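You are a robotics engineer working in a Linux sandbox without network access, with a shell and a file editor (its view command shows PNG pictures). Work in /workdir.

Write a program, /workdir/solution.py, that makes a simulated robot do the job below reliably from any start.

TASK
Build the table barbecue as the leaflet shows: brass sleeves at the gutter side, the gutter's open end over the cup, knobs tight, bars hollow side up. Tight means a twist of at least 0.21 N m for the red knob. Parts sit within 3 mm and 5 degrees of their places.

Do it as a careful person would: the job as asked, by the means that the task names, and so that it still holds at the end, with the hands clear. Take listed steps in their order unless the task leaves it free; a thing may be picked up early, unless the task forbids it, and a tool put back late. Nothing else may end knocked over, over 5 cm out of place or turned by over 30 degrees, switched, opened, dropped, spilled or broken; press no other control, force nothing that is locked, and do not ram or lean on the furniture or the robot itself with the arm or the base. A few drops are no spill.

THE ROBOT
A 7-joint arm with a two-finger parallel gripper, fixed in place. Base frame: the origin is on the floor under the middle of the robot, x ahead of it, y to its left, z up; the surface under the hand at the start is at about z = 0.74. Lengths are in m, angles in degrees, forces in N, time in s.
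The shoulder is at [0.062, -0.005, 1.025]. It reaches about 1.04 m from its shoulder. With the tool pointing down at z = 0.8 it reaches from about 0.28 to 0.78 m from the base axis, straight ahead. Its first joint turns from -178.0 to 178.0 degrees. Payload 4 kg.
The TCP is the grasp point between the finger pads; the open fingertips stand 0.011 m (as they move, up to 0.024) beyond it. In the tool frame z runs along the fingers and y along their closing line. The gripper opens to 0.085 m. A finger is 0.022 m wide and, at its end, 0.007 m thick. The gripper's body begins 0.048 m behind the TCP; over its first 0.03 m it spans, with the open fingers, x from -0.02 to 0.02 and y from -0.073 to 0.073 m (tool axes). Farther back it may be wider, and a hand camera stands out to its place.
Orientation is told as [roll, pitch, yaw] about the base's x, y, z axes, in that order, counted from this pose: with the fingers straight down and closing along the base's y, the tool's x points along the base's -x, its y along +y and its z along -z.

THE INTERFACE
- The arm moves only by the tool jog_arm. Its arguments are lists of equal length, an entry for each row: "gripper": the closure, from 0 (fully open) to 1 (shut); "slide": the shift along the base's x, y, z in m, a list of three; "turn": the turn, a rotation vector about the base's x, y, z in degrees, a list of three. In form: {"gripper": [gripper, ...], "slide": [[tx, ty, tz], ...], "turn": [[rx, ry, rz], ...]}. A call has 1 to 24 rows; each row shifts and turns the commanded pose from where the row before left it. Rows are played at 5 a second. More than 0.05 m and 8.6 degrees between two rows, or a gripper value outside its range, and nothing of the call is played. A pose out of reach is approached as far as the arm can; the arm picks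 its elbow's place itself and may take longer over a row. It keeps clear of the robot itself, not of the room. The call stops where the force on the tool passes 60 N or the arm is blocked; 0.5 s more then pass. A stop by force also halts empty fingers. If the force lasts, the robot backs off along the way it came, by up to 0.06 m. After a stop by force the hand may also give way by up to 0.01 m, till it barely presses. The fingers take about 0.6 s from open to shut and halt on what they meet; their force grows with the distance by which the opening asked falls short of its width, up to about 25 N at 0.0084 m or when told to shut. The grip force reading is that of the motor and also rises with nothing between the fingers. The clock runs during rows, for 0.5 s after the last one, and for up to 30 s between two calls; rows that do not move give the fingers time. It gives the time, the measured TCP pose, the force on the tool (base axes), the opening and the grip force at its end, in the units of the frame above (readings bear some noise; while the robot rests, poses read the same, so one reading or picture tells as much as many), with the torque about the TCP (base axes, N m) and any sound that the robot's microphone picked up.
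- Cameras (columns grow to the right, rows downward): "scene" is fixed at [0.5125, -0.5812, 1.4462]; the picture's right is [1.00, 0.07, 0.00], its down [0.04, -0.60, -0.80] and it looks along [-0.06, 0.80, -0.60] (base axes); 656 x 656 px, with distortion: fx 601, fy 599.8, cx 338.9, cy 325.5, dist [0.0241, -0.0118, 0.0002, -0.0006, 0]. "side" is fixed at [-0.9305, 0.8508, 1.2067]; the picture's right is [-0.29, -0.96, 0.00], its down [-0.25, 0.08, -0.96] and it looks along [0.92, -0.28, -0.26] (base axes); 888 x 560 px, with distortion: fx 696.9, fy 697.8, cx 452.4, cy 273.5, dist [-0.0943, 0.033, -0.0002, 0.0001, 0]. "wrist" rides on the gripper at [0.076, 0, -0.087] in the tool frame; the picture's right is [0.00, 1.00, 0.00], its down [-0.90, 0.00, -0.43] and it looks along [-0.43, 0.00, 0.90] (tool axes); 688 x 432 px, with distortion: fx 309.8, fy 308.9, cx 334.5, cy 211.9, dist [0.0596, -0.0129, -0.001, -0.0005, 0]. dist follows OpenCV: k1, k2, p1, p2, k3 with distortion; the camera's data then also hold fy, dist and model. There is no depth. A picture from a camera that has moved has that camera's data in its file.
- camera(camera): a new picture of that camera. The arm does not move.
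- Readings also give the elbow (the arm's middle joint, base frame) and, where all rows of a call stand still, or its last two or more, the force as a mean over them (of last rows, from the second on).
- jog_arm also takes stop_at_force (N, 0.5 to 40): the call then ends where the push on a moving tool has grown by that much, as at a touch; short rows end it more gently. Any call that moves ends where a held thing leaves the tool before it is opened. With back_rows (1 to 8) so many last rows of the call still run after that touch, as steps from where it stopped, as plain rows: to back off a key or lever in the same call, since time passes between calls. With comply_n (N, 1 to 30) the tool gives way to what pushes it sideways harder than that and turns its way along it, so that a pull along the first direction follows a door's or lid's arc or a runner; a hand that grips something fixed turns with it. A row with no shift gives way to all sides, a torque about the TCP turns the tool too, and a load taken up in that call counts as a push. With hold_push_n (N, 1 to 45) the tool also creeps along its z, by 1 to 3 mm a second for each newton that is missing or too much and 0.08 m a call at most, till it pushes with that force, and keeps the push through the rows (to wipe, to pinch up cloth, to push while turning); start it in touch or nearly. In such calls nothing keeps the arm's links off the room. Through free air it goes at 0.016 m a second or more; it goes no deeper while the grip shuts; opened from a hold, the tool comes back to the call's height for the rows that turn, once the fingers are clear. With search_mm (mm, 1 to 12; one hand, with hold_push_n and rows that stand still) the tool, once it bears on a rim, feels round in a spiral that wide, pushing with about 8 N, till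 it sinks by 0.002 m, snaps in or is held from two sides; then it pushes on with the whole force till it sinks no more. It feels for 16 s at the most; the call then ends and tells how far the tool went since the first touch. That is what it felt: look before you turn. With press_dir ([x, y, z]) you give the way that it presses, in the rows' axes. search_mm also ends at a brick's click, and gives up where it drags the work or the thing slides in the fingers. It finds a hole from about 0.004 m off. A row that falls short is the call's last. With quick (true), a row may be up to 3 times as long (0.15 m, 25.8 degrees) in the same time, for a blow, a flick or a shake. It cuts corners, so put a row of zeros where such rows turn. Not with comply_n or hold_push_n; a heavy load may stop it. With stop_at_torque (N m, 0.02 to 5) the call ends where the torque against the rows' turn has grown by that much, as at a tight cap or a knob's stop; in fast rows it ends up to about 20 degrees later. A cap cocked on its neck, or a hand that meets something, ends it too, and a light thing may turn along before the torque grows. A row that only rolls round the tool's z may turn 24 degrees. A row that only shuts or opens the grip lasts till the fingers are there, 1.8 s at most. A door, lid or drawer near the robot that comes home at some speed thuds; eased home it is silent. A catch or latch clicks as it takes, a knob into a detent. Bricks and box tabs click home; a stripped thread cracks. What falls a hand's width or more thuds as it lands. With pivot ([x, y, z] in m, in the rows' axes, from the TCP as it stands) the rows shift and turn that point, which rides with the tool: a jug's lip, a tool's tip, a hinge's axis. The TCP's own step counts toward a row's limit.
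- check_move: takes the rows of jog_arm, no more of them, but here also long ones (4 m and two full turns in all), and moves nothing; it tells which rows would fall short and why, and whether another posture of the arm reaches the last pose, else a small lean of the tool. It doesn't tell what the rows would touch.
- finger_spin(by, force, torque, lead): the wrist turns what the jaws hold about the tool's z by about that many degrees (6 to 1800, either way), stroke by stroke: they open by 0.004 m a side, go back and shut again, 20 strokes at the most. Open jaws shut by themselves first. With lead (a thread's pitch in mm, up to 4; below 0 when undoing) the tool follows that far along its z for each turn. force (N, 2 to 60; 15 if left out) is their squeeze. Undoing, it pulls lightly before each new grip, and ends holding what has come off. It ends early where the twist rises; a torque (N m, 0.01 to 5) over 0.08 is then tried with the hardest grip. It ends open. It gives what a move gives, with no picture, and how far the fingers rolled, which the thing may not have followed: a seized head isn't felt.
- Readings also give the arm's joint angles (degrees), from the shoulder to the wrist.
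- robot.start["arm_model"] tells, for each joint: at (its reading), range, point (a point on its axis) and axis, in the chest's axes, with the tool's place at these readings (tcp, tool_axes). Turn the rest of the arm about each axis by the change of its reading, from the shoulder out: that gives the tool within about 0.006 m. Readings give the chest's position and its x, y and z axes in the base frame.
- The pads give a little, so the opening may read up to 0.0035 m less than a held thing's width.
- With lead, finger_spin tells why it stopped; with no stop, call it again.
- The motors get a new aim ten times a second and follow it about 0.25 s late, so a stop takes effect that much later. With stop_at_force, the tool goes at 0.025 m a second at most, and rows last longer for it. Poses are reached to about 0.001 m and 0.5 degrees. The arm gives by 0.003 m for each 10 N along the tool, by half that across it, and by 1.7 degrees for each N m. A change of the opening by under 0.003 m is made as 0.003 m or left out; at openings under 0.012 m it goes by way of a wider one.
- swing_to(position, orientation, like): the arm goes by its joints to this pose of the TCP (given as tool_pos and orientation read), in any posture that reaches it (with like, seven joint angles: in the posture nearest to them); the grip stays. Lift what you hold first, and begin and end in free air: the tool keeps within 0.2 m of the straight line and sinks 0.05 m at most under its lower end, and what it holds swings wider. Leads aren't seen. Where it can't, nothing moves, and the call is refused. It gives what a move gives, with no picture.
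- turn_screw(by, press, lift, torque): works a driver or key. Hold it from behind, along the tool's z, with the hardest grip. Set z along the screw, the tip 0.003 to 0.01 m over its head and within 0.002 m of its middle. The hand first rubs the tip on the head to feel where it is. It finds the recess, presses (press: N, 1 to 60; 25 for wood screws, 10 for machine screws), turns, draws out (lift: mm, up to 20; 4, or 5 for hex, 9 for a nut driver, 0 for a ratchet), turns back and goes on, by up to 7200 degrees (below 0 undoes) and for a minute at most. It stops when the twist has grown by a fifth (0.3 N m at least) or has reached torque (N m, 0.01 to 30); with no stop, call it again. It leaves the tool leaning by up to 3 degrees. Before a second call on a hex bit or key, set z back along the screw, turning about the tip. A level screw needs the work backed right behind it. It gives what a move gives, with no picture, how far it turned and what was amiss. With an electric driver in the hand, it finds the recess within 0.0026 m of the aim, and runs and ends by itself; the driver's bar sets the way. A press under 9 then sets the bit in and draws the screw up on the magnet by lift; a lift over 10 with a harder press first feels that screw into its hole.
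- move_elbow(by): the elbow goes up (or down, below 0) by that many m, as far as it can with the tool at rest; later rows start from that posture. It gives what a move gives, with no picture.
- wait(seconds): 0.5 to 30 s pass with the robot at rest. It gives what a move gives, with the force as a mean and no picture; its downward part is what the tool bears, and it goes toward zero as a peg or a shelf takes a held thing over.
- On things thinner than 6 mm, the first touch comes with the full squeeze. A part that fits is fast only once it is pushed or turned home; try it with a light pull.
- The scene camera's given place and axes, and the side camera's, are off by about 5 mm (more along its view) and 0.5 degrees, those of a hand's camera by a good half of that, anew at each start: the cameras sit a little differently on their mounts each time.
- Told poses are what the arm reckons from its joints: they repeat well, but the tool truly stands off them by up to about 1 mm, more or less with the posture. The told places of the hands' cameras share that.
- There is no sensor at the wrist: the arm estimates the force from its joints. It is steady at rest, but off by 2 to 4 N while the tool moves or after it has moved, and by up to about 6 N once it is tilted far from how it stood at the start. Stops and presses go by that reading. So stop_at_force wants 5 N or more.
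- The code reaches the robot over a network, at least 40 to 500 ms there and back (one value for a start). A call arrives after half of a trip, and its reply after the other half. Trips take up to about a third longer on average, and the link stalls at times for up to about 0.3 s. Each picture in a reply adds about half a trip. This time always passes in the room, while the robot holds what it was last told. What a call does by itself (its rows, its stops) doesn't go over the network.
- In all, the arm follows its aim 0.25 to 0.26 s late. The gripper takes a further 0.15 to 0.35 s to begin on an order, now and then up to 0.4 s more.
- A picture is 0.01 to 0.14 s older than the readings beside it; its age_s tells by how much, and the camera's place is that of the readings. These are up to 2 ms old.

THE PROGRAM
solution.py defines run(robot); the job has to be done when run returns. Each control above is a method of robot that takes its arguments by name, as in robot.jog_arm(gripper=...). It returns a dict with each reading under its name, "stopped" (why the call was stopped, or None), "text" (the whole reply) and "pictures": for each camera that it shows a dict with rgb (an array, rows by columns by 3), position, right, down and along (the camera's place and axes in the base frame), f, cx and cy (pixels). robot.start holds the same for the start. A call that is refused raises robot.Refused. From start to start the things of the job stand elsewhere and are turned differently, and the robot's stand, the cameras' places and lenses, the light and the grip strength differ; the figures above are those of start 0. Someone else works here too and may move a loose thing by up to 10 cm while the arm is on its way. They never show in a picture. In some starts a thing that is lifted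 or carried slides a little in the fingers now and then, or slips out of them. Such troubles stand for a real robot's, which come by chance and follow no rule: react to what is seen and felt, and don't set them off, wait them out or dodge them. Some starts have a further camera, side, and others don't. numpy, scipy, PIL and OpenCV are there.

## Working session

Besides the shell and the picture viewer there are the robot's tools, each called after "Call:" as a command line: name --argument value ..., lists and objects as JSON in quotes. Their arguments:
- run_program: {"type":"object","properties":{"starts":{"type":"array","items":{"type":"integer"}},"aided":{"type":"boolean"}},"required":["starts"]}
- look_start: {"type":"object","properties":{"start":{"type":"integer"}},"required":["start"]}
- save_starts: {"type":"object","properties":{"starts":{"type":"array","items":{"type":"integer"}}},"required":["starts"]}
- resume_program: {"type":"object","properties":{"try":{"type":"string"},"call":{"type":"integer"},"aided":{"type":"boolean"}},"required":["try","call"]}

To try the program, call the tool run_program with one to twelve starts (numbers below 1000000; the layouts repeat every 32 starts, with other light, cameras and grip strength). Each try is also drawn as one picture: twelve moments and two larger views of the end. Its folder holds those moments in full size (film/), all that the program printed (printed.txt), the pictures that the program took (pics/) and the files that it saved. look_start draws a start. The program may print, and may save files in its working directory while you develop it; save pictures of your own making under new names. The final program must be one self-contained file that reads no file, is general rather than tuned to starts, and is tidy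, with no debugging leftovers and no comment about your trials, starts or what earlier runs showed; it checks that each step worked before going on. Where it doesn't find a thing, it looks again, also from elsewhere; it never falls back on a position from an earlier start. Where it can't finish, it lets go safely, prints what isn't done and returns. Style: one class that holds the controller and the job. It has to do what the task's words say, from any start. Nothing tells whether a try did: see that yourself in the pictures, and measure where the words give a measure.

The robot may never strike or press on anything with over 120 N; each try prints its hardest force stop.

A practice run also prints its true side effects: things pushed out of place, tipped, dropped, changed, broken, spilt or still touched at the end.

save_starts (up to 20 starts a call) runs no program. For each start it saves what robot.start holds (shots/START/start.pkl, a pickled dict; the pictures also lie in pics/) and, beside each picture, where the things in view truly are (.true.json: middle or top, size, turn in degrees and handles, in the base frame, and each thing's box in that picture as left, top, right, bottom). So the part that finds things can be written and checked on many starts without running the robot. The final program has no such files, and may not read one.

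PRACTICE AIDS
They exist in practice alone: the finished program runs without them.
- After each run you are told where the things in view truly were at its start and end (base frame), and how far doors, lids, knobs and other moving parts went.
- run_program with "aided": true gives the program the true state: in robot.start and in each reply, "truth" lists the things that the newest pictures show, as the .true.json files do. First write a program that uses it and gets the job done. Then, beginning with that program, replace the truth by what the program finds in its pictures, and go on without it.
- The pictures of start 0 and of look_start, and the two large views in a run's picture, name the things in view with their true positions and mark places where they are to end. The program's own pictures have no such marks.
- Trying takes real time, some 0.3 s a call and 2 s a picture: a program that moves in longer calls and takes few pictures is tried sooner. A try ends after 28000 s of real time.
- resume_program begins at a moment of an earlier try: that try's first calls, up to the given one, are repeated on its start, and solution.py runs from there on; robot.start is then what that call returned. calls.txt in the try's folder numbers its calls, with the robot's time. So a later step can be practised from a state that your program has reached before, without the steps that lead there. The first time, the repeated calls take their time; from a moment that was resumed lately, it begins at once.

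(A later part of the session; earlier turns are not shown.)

```bash
cd /workdir; wc -l src/*.py; cat src/00_head.py src/10_shapes.py
```

```text
   114 src/00_head.py
   136 src/10_shapes.py
    61 src/15_models.py
   168 src/20_camera.py
   219 src/30_find.py
   242 src/40_arm.py
   184 src/50_survey.py
   279 src/60_plan.py
   241 src/70_handle.py
    91 src/80_knobs.py
   121 src/90_job.py
  1856 total
"""Builds the table barbecue as its leaflet shows."""
import itertools
import math
from types import SimpleNamespace as Obj

import cv2
import numpy as np
from scipy.spatial import ConvexHull
from scipy.spatial.transform import Rotation as Rot

MM = 0.001
DEG = math.pi / 180
UP = np.array([0.0, 0.0, 1.0])
TABLE = 0.74
MOUNT_SPREAD = (3 * MM, 3 * MM, 6 * MM) + (0.4 * DEG,) * 3
FINGERS_DOWN = np.diag([-1.0, 1.0, -1.0])
FULL_OPENING = 0.085
UPPER_ARM, FOREARM, HAND_LENGTH = 0.4208, 0.3143, 0.3095
STRETCH = (0.26, 0.725)
WRIST_TURN = 150 * DEG
CELL = 2.5 * MM
CLEAR_FIT = 0.62

# Colours as log(red / green) and log(green / blue), counted from the table's wood, with their spread.
TINTS = {'wood': ((0.0, 0.0), 0.045), 'grey': ((-0.19, -0.35), 0.09), 'clay': ((0.16, -0.08), 0.045),
         'red': ((0.7, -0.3), 0.17), 'copper': ((0.27, 0.18), 0.1), 'brass': ((0.03, 0.32), 0.1)}

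# For each kind: how many there are, its colour, its footprint, two heights at which it fills that footprint,
# how far over its foot the fingertips stay (all in mm), and the pitch of the hand that suits it (degrees).
KINDS = {
    'base': Obj(count=1, tint='grey', size=(300, 190), levels=(22, 46), round=False),
    'brick': Obj(count=2, tint='clay', size=(200, 55), levels=(2, 20), round=False, tips=7, pitch=20),
    'gutter': Obj(count=1, tint='copper', size=(250, 26), levels=(8, 18), round=False, tips=5, pitch=20),
    'bar': Obj(count=6, tint='grey', size=(230, 24), levels=(15, 21), round=False, tips=9, pitch=20),
    'rail': Obj(count=2, tint='grey', size=(300, 18), levels=(3, 11), round=False, tips=2.5, pitch=10),
    'knob': Obj(count=4, tint='red', size=(28, 28), levels=(7, 20), round=True, tips=4, pitch=10),
    'cup': Obj(count=1, tint='grey', size=(35, 35), levels=(32, 34), round=True, tips=11, pitch=10),
    'brass sleeve': Obj(count=2, tint='brass', size=(21, 21), levels=(5, 20), round=True, tips=4, pitch=10),
    'black sleeve': Obj(count=2, tint='grey', size=(21, 21), levels=(5, 30), round=True, tips=9, pitch=10)}

# For the kinds that can topple: the height of their middle (mm), and the tilts (degrees) at which they come to rest.
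WAISTS = {'knob': 14.3, 'cup': 17, 'brass sleeve': 11, 'black sleeve': 16,
          'gutter': 13, 'bar': 13.6, 'rail': 8, 'brick': 11}
TILTS = {'knob': (0, 51, 90, 180), 'cup': (0, 90), 'brass sleeve': (0, 90), 'black sleeve': (0, 90),
         'gutter': (0, 90, 180), 'bar': (0, 90, 180), 'rail': (0, 90, 180)}

# How far (degrees) a long part that has fallen on the barbecue may lie rolled over.
ROLLS = {'brick': (-15, 15), 'gutter': (-90, 90), 'rail': (-90, 90, 180), 'bar': (-45, 45, -90, 90, 180)}

# For a long part at a tilt: the width by which it is gripped and the height of the fingertips (mm).
SIDE_GRIPS = {('bar', 90): (15, 8.5), ('gutter', 90): (14, 12), ('rail', 90): (16, 12), ('rail', 180): (18, 11)}
EDGE_ROLL = 55 * DEG

# The leaflet's steps. Places are in mm in the base's frame: x towards the cup's end, y away from the gutter's side.
# Each has the height over it at which the part meets what holds it.
STEPS = ([('brick', (0, y, 24.3), 5) for y in (40.4, -40.4)]
         + [('cup', (131.6, -120, 9), 6.5), ('gutter', (0, -116, 50), 6)]
         + [('brass sleeve', (x, -80, 50), 48) for x in (-135, 135)]
         + [('black sleeve', (x, 80, 50), 58) for x in (-135, 135)]
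         + [('rail', (0, 80, 82), 26), ('rail', (0, -80, 72), 26)]
         + [('knob', (x, y, z), 10) for y, z in ((80, 98), (-80, 88)) for x in (-135, 135)]
         + [('bar', (x, 0, 79.3), 9) for x in range(-100, 101, 40)])
BAR_SLOPE = math.atan2(10, 160)
ON_POSTS = ('brass sleeve', 'black sleeve', 'rail', 'knob')
MOST_ROLL = {'brick': 10, 'rail': 20}
THREAD_LEAD = 1.25 * MM / (2 * math.pi)
THREAD_LENGTH = 8 * MM
RIDGE = 30 * DEG
TIGHT = 0.21
KNOB_GRIP = 27
KNOB_ROOM = 0.04


def wrap(angle):
    return (angle + math.pi) % (2 * math.pi) - math.pi


def first(plans):
    return next(filter(None, plans), None)


class Barbecue:
    """The controller and the job."""

    def __init__(self, robot):
        self.robot = robot
        start = robot.start
        model = start['arm_model']
        self.shoulder = np.array(start['chest position']) + [model['point'][0][0], model['point'][0][1], 0]
        self.aim, self.bias, self.sightings = None, np.zeros(3), []
        self.note(start)
        self.closure = 0.0
        self.mount, self.mount_error = np.eye(4), np.eye(4)
        self.mount = np.linalg.inv(self.tool) @ self.view_of(start['pictures']['wrist']).told
        self.hands, self.wood = {}, {}
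        self.make_shapes()
        self.base = self.leaflet = self.table = None
        self.parts, self.held = [], None
        self.steps = [Obj(number=number, kind=kind, local=self.place_pose(kind, place), entry=entry * MM,
                          listed=True, slack=False) for number, (kind, place, entry) in enumerate(STEPS, 1)]

    trace = False  # dev
    def tell(self, kind): pass  # dev
    def after(self, step, done): pass  # dev

    def log(self, *words):  # dev
        text = ' '.join('%.3f' % w if isinstance(w, (float, np.floating)) else str(w) for w in words)  # dev
        open('log.txt', 'a').write('%6.1f %s\n' % (self.state['time'], text))  # dev
  # dev
    def show(self, T, frame=None):  # dev
        frame = frame if frame is not None else self.base.pose if self.base is not None else np.eye(4)  # dev
        L = np.linalg.inv(frame) @ T  # dev
        return '[%.1f %.1f %.1f | %.2f %.2f %.2f]' % (*L[:3, 3] / MM, *Rot.from_matrix(L[:3, :3]).as_euler('xyz', degrees=True))  # dev

    # ------------------------------------------------------------------ shapes

    @staticmethod
    def pose(position=(0, 0, 0), yaw=0.0, turn=None):
        """A 4 x 4 pose from a position and either a yaw (rad) or a rotation matrix."""
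        T = np.eye(4)
        T[:3, :3] = Rot.from_euler('z', yaw).as_matrix() if turn is None else turn
        T[:3, 3] = position
        return T

    @staticmethod
    def apply(T, points):
        return np.asarray(points, float) @ T[:3, :3].T + T[:3, 3]

    @staticmethod
    def yaw_of(T):
        return math.atan2(T[1, 0], T[0, 0])

    def grounded(self, T):
        """A pose, set level on the table."""
        return self.pose([*T[:2, 3], TABLE], self.yaw_of(T))

    @staticmethod
    def angle_between(A, B):
        """The angle (degrees) between the rotations of two poses."""
        return math.degrees(Rot.from_matrix(A[:3, :3] @ B[:3, :3].T).magnitude())

    @staticmethod
    def prism(axis, outline, start, end):
        """A convex outline (mm, in the two other axes) drawn out along an axis."""
        outline = np.array(outline, float)
        ends = [np.insert(outline, axis, a, axis=1) * MM for a in (start, end)]
        edges = list(zip(*ends))
        for ring in ends:
            edges += zip(ring, np.roll(ring, 1, axis=0))
        corners = np.vstack(ends)
        planes = np.unique(ConvexHull(corners).equations.round(7), axis=0)
        return Obj(corners=corners, planes=planes, edges=edges, rod=None)

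    def box(self, x0, x1, y0, y1, z0, z1):
        return self.prism(2, [(x0, y0), (x1, y0), (x1, y1), (x0, y1)], z0, z1)

    def rod(self, x, y, radius, z0, z1):
        """An upright cylinder (mm)."""
        a = np.arange(20) * math.pi / 10
        solid = self.prism(2, np.c_[x + radius * np.cos(a), y + radius * np.sin(a)], z0, z1)
        solid.edges, solid.rod = [], np.array([x, y, radius, z0, z1]) * MM
        return solid

    def shape(self, solids, rings=(), step=3.0, filler=()):
        """Samples the creases and rims of a union of solids.

        Rings (x, y, radius, z) are the rims of holes; filler solids take up room but show no edges.
        """
        rods = [s.rod for s in solids if s.rod is not None]
        points, tangents, lines = [], [], []
        for a, b in (edge for s in solids for edge in s.edges):
            length = np.linalg.norm(b - a)
            n = max(1, round(length / (step * MM)))
            points.append(a + np.outer((np.arange(n) + 0.5) / n, b - a))
            tangents.append(np.tile((b - a) / length, (n, 1)))
        circles = [(x, y, r, z) for x, y, r, z0, z1 in rods for z in (z0, z1)]
        for x, y, r, z in circles + [np.array(ring) * MM for ring in rings]:
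            n = max(16, round(2 * math.pi * r / (step * MM)))
            a = np.arange(n) * 2 * math.pi / n
            points.append(np.c_[x + r * np.cos(a), y + r * np.sin(a), np.full(n, z)])
            tangents.append(np.c_[-np.sin(a), np.cos(a), np.zeros(n)])
        lines = np.concatenate([np.full(len(p), i) for i, p in enumerate(points)])
        points, tangents = np.vstack(points), np.vstack(tangents)
        keep = self.is_crease(solids, points, tangents) | (lines > lines.max() - len(circles) - len(rings))
        solids = solids + list(filler)
        corners = np.vstack([s.corners for s in solids])
        low, high = corners.min(0), corners.max(0)
        return Obj(solids=solids, rods=rods, step=step * MM, points=points[keep], tangents=tangents[keep],
                   lines=lines[keep], low=low, high=high, skin=np.vstack([points, corners]),
                   hull=solids if len(solids) < 3 else [self.box(*np.c_[low, high].ravel() / MM)])

    @staticmethod
    def is_crease(solids, points, tangents):
        """False for samples that lie inside the union or on a flat joint of two solids."""
        u = np.cross(tangents, [0.31, 0.57, 0.76])
        u /= np.linalg.norm(u, axis=1, keepdims=True)
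        a = np.arange(24) * math.pi / 12
        around = points[:, None] + 0.3 * MM * (u[:, None] * np.cos(a)[:, None]
                                               + np.cross(tangents, u)[:, None] * np.sin(a)[:, None])
        inside = np.zeros(around.shape[:2], bool)
        for s in solids:
            inside |= (around @ s.planes[:, :3].T + s.planes[:, 3]).max(-1) < 1e-6
        count = inside.sum(1)
        return (count < 11) | ((count > 13) & (count < 22))

    @staticmethod
    def hidden(solids, points, eye):
        """True where a solid lies between a point and the eye (all in one frame)."""
        out = np.zeros(len(points), bool)
        rays = eye - points
        first = 0.3 * MM / np.linalg.norm(rays, axis=1)
        for s in solids:
            height = points @ s.planes[:, :3].T + s.planes[:, 3] + 0.15 * MM
            slope = rays @ s.planes[:, :3].T
            slope[np.abs(slope) < 1e-12] = 1e-12
            t = -height / slope
            enter = np.maximum(np.where(slope < 0, t, 0).max(1), first)
            out |= enter < np.where(slope > 0, t, 1).min(1)
        return out

    def contour(self, shape, eye):
        """The edge samples of a shape that an eye (in the shape's frame) sees, with the rods' flanks."""
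        points, tangents, lines = [shape.points], [shape.tangents], [shape.lines]
        for x, y, r, z0, z1 in shape.rods:
            way = math.atan2(eye[1] - y, eye[0] - x)
            far = math.hypot(eye[0] - x, eye[1] - y)
            if far > 1.2 * r:
                z = np.arange(z0 + shape.step / 2, z1, shape.step)
                for a in (way - math.acos(r / far), way + math.acos(r / far)):
                    points.append(np.c_[np.full((len(z), 2), (x + r * math.cos(a), y + r * math.sin(a))), z])
                    tangents.append(np.tile(UP, (len(z), 1)))
                    lines.append(np.full(len(z), -1))
        points, tangents, lines = np.vstack(points), np.vstack(tangents), np.concatenate(lines)
        seen = ~self.hidden(shape.solids, points, eye)
        return points[seen], tangents[seen], lines[seen]

    def clearance(self, shape, T, things, table=True):
        """About the least distance (m, 0.02 at most) from a shape at pose T to the table and to things."""
        least = min(0.02, self.apply(T, shape.skin)[:, 2].min() - TABLE) if table else 0.02
        for thing in things:
            other, between = self.shapes[thing.kind], np.linalg.inv(thing.pose) @ T
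            for points, body in ((self.apply(between, shape.skin), other),
                                 (self.apply(np.linalg.inv(between), other.skin), shape)):
                points = points[((points > body.low - 0.02) & (points < body.high + 0.02)).all(1)]
                if not len(points):
                    break
                for s in body.solids:
                    least = min(least, (points @ s.planes[:, :3].T + s.planes[:, 3]).max(1).min())
        return least
```

```bash
cd /workdir; cat src/50_survey.py; cat dev/q3.py
```

```text
    # ------------------------------------------------------------------ survey

    def guess_base(self, views, xs, ys):
        """The best fit of the base within xs and ys (m, robot's frame), or None."""
        fits = [self.fit(self.shapes['base'], guess.pose @ self.pose(yaw=flip), views,
                         [0.02, 0.02, 0.003, 0.004, 0.004, 0.05], reaches=(10, 7, 5, 4, 3, 2))
                for guess in self.candidates('base', views, self.pose(TABLE * UP), xs, ys, 3) for flip in (0, math.pi)]
        best = max(fits, key=lambda fit: fit.share * min(fit.seen, 400), default=None)
        self.log('guess', [round(f.share, 2) for f in fits])  # dev
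        return self.grounded(best.pose) if best and best.share > 0.26 else None

    def measure_base(self, rough):
        """Looks at the base from five sides, which also tells how the wrist camera sits. True if it was there."""
        turns = [130, 60, 0, -60, -130][::1 if self.wrist_turn(self.aim) > 0 else -1]
        views = [self.look_at(rough[:3, 3] + 0.03 * UP, 0.2, turn * DEG) for turn in turns]
        x, y = rough[:2, 3]
        guesses = self.candidates('base', views, self.pose(TABLE * UP), (x - 0.12, x + 0.12), (y - 0.12, y + 0.12), 1)
        results, known = [], self.mount_error
        for T in [guess.pose @ self.pose(yaw=flip) for guess in guesses for flip in (0, math.pi)]:
            self.mount_error = np.eye(4)
            fit = self.fit(self.shapes['base'], T, views, [0.01, 0.01, 0, 0, 0, 0.03],
                           [Obj(kind=part.kind, pose=T @ part.place.local) for part in self.parts if part.place],
                           (10, 8, 6, 5, 4, 3, 2, 2, 1.5), mount=True)
            front = fit.hits[fit.local[:, 1] < -0.1]
            results.append((front.mean(), fit, self.mount_error))
            self.log('base', fit.share, front.mean(), self.show(fit.pose, np.eye(4)), self.show(self.mount_error, np.eye(4)))  # dev
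        _, fit, self.mount_error = max(results, key=lambda result: result[0], default=(0, None, known))
        if fit is None or fit.share < 0.5:
            self.mount_error = known
            return None
        self.note_base(fit.pose)
        return views

    def note_base(self, T):
        """Takes a new pose of the base; the parts in place go along."""
        self.base = Obj(kind='base', pose=self.grounded(T))
        for part in self.parts:
            if part.place:
                part.pose = self.base.pose @ part.place.local

    def follow_base(self, views):
        """Checks in pictures of it that the base has not shifted, and follows it if it has."""
        fit = self.fit(self.shapes['base'], self.base.pose, views, [0.004, 0.004, 0, 0, 0, 0.01], self.parts,
                       (10, 8, 6, 4, 3, 2))
        self.log('NOTE follow', fit.share, self.show(fit.pose))  # dev
        if fit.share < 0.35:
            self.find_base(self.look('scene'))
        elif not self.near(fit.pose, self.base.pose, 1.5 * MM, 0.3):
            self.note_base(fit.pose)

    def find_base(self, scene):
        """Finds the base, by the scene camera or else by a sweep of the wrist camera. Returns the views of it."""
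        area = (-0.2, 1.0), (-0.9, 0.9)
        rough = self.guess_base([scene], *area)
        views = rough is not None and self.measure_base(rough)
        if not views:
            sweep = [self.look_at([*(self.shoulder[:2] + 0.55 * np.array([math.cos(a), math.sin(a)])), TABLE], 0.3)
                     for a in np.arange(-60, 91, 30) * DEG]
            rough = self.guess_base(sweep, *area)
            views = rough is not None and self.measure_base(rough)
        return views

    def table_views(self, turn=0.0):
        """Wrist pictures that cover the table."""
        spots = [(-0.46, -0.08), (-0.28, -0.15), (0, -0.22), (0.28, -0.15), (0.47, -0.08), (0.32, 0.08)]
        spots = self.apply((self.table or self.base).pose, np.c_[spots, np.zeros(len(spots))])
        if np.linalg.norm(spots[0] - self.aim[:3, 3]) > np.linalg.norm(spots[-1] - self.aim[:3, 3]):
            spots = spots[::-1]
        return [self.look_at(spot, 0.26, turn) for spot in spots]

    def survey(self):
        """Finds the base, the leaflet, the table and the parts. False without the base."""
        self.set_opening(FULL_OPENING)
        self.straighten()
        views = self.find_base(self.view_of(self.robot.start['pictures']['scene']))
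        if not views:
            return False
        views += self.table_views()
        self.measure_table(views)
        self.find_leaflet(self.look('scene'), views)
        if not self.rescan(views, self.table.bounds):
            self.look_again(turns=(-70, 0))
        for part in self.parts:  # dev
            self.log(part.kind, self.show(part.pose))  # dev
        return True

    def rests_on_table(self, part):
        rest = self.resting(part.kind, self.tilt_of(part.kind, part.pose))
        return abs(part.pose[2, 3] - TABLE - rest[2, 3]) < 0.002 and part.pose[2, :3] @ rest[2, :3] > math.cos(3 * DEG)

    def rescan(self, views, bounds):
        """Checks the parts within bounds (table's frame), and looks for lost ones. True if none is missing."""
        def stays(part):
            at = self.apply(np.linalg.inv(self.table.pose), part.pose[:3, 3])[:2]
            if not self.rests_on_table(part) or (at < bounds[0]).any() or (at > bounds[1]).any():
                return True
            fit = self.fit_resting(part.kind, part.pose, self.steepest(views, part.pose, 3), self.things(but=part))
            part.pose = fit.pose
            return fit.share > CLEAR_FIT and fit.seen > 40

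        self.parts = [part for part in self.parts if stays(part)]
        self.find_parts(views, *(bounds + [[-0.01], [0.01]]).T)
        self.log('rescan', {kind: self.missing(kind) for kind in list(KINDS)[1:] if self.missing(kind)})  # dev
        return not any(self.missing(kind) for kind in list(KINDS)[1:])

    def look_again(self, turns=(0, -70)):
        """Goes over the whole table, from one side after another while a part is missing."""
        self.closure = 0.0
        views = []
        for turn in turns:
            views += self.table_views(turn * DEG)
            if self.rescan(views, self.table.bounds):
                return

    def heights(self, points, things):
        """The height of what lies under points, leaving the posts out."""
        heights = np.full(len(points), TABLE)
        for thing in things:
            for solid in self.shapes[thing.kind].solids:
                if thing is not self.base or solid.rod is None:
                    planes = solid.planes @ np.linalg.inv(thing.pose)
                    slopes = np.where(np.abs(planes[:, 2]) < 1e-6, 1e-6, planes[:, 2])
                    z = -(points[:, :2] @ planes[:, :2].T + planes[:, 3]) / slopes
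                    top, bottom = z[:, slopes > 0].min(1), z[:, slopes < 0].max(1)
                    heights = np.where(top > bottom, np.maximum(heights, top), heights)
        return heights

    def dropped(self, kind, T, roll, things):
        """The pose in which a part would come to rest if let down from T, rolled about its length by roll (degrees)."""
        level, rolled = self.pose(T[:3, 3], self.yaw_of(T)), self.resting(kind, roll)
        points = self.apply(rolled, self.shapes[kind].skin[::3]) * ((0.6, 0.6, 1) if KINDS[kind].round else 1)
        lifts = self.heights(self.apply(level, points), things) - points[:, 2]
        slopes = np.zeros(1) if KINDS[kind].round else np.linspace(-0.5, 0.5, 101)
        middles = (lifts - slopes[:, None] * points[:, 0]).max(1)
        best = np.argmin(middles + 1e-4 * np.abs(slopes))
        level[2, 3] = middles[best]
        return level @ self.nudge([0, 0, 0, 0, -math.atan(slopes[best]), 0]) @ rolled

    def fit_askew(self, kind, starts, views):
        """The best of the fits of a part from a number of poses, or None."""
        things = self.things()
        shape, free = self.shapes[kind], [0.006, 0.006, 0.004, 0.1, 0.05, 0.05 * (not KINDS[kind].round)]
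        rough = [self.fit(shape, T, views, free, things, (9, 5)) for T in starts]
        rough.sort(key=lambda fit: -fit.hits.sum())
        fits = [self.fit_part(kind, fit.pose, views, free, things, (5, 3, 2, 1.5), 0.05) for fit in rough[:5]]
        self.log('NOTE askew', ['%.2f/%d' % (fit.share, fit.seen) for fit in fits], self.show(max(fits, key=lambda f: f.share).pose))  # dev
        return max((fit for fit in fits if fit.share > 0.5 and fit.seen > 80
                    and not any(self.overlap(kind, fit.pose, part) for part in self.parts if part.kind == kind)),
                   key=lambda fit: fit.hits.sum(), default=None)

    def find_askew(self, kind, last, place, views):
        """The pose of a part that has come to rest near where it last was, or at its place; else None."""
        things, steps = self.things(), np.arange(-3, 4) * 0.01
        if KINDS[kind].round:
            spots = [last @ self.pose([x, y, 0]) for x in steps for y in steps]
        else:
            spots = [last @ self.pose([x, y, 0], yaw * DEG) for x in steps[1::2] for y in steps for yaw in (-7, 0, 7)]
        starts = [self.shifted(place, z * UP) for z in (0, 0.005, 0.01) if self.near(last, place, 0.08, 180)]
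        fits = [self.fit_askew(kind, starts + [self.dropped(kind, T, 0, things) for T in spots], views)]
        if not (fits[0] and fits[0].share > 0.75) and self.heights(last[None, :3, 3], things)[0] > TABLE:
            fits += [self.fit_askew(kind, [self.dropped(kind, T, roll, things) for T in spots], views)
                     for roll in ROLLS.get(kind, ())]
        best = max(filter(None, fits), key=lambda fit: fit.share, default=None)
        return best and best.pose

    def search(self, part, last, step):
        """Finds a part again that was last known at a pose. Returns it if it lies askew or on the base."""
        self.parts = [other for other in self.parts if other is not part]
        spot = np.array([*last[:2, 3], self.heights(last[None, :3, 3], self.things())[0]])
        views = self.views_of(spot)
        if np.linalg.norm(spot - self.base.pose[:3, 3]) < 0.2:
            self.follow_base(views)
        pose = self.find_askew(part.kind, last, self.base.pose @ step.local, views)
        askew = pose is not None and pose[2, 3] > TABLE + 0.003
        if pose is not None:
            if askew: self.log('NOTE found askew', self.show(pose))  # dev
            pose = pose if askew else self.grounded(pose)
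            part.pose = self.gutter_way(pose, views, self.things()) if part.kind == 'gutter' else pose
            self.parts.append(part)
        middle = self.apply(np.linalg.inv(self.table.pose), spot)[:2]
        if not self.rescan(views, np.clip([middle - 0.13, middle + 0.13], *self.table.bounds)):
            self.look_again()
        return part if askew else None

from q2 import *
import math
C=pickle.load(open('/tmp/cases.pkl','rb'))
def evidence(b,kind,T,view,others):
    e=b.match_edges(b.visible_edges(view,b.shapes[kind],T,others),1.5)
    return b.apply(T,e.local),(e.weight*(np.abs(e.offset)<1)-0.35)*b.shapes[kind].step/0.003
def run(i):
    d,n,t=C[i]; b,a,views=get(d,n); kind=a['kind']; last=a['last']; things=b.things(); t0=time.time()
    known=[[np.concatenate(x) for x in zip(*[evidence(b,th.kind,th.pose,v,[o for o in things if o is not th]) for th in things if np.linalg.norm((th.pose-last)[:2,3])<0.35])] for v in views]
    def gain(T): return sum(evidence(b,kind,T,v,things)[1].sum()-s[b.covered(v,p,[S.Obj(kind=kind,pose=T)])].sum() for v,(p,s) in zip(views,known))
    steps=np.arange(-4,5)*0.01
    spots=[last@b.pose([x,y,0],yaw*DEG) for x in (-.02,.02) for y in steps for yaw in (-7,0,7)]
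    shape,free=b.shapes[kind],[0.006,0.006,0.004,0.1,0.05,0.05]; out=[]
    for roll in {'brick':(0,-15,15),'gutter':(0,-45,45,-90,90),'rail':(0,-45,45,-90,90,180),'bar':(0,-45,45,-90,90,180)}[kind]:
        rough=[b.fit(shape,b.dropped(kind,T,roll,things),views,free,things,(9,5)) for T in spots]
        rough.sort(key=lambda f:-gain(f.pose))
        for f in rough[:4]:
            f=b.fit_part(kind,f.pose,views,free,things,(5,3,2,1.5),0.05); T=f.pose
            r=math.atan2(T[2,1],T[2,2])/DEG; c=centre(b,kind,T)
            D=b.dropped(kind,b.pose(c,b.yaw_of(T)),r,things)
            out.append(dict(T=T,start=roll,roll=r,share=f.share,seen=f.seen,gain=gain(T),air=(c-centre(b,kind,D))[2]*1000,clear=b.clearance(shape,T,things)*1000,ends=b.ends_match(kind,T,views,things),err=np.linalg.norm(c-t['centre'])*1000,dt=math.acos(T[2,2])/DEG-t['tilt']))
    pickle.dump(out,open('/tmp/q3_%d.pkl'%i,'wb'))
    print(i,kind,'tilt',t['tilt'],'%.0fs'%(time.time()-t0),flush=True)
for i in map(int,sys.argv[1:]): run(i)
```

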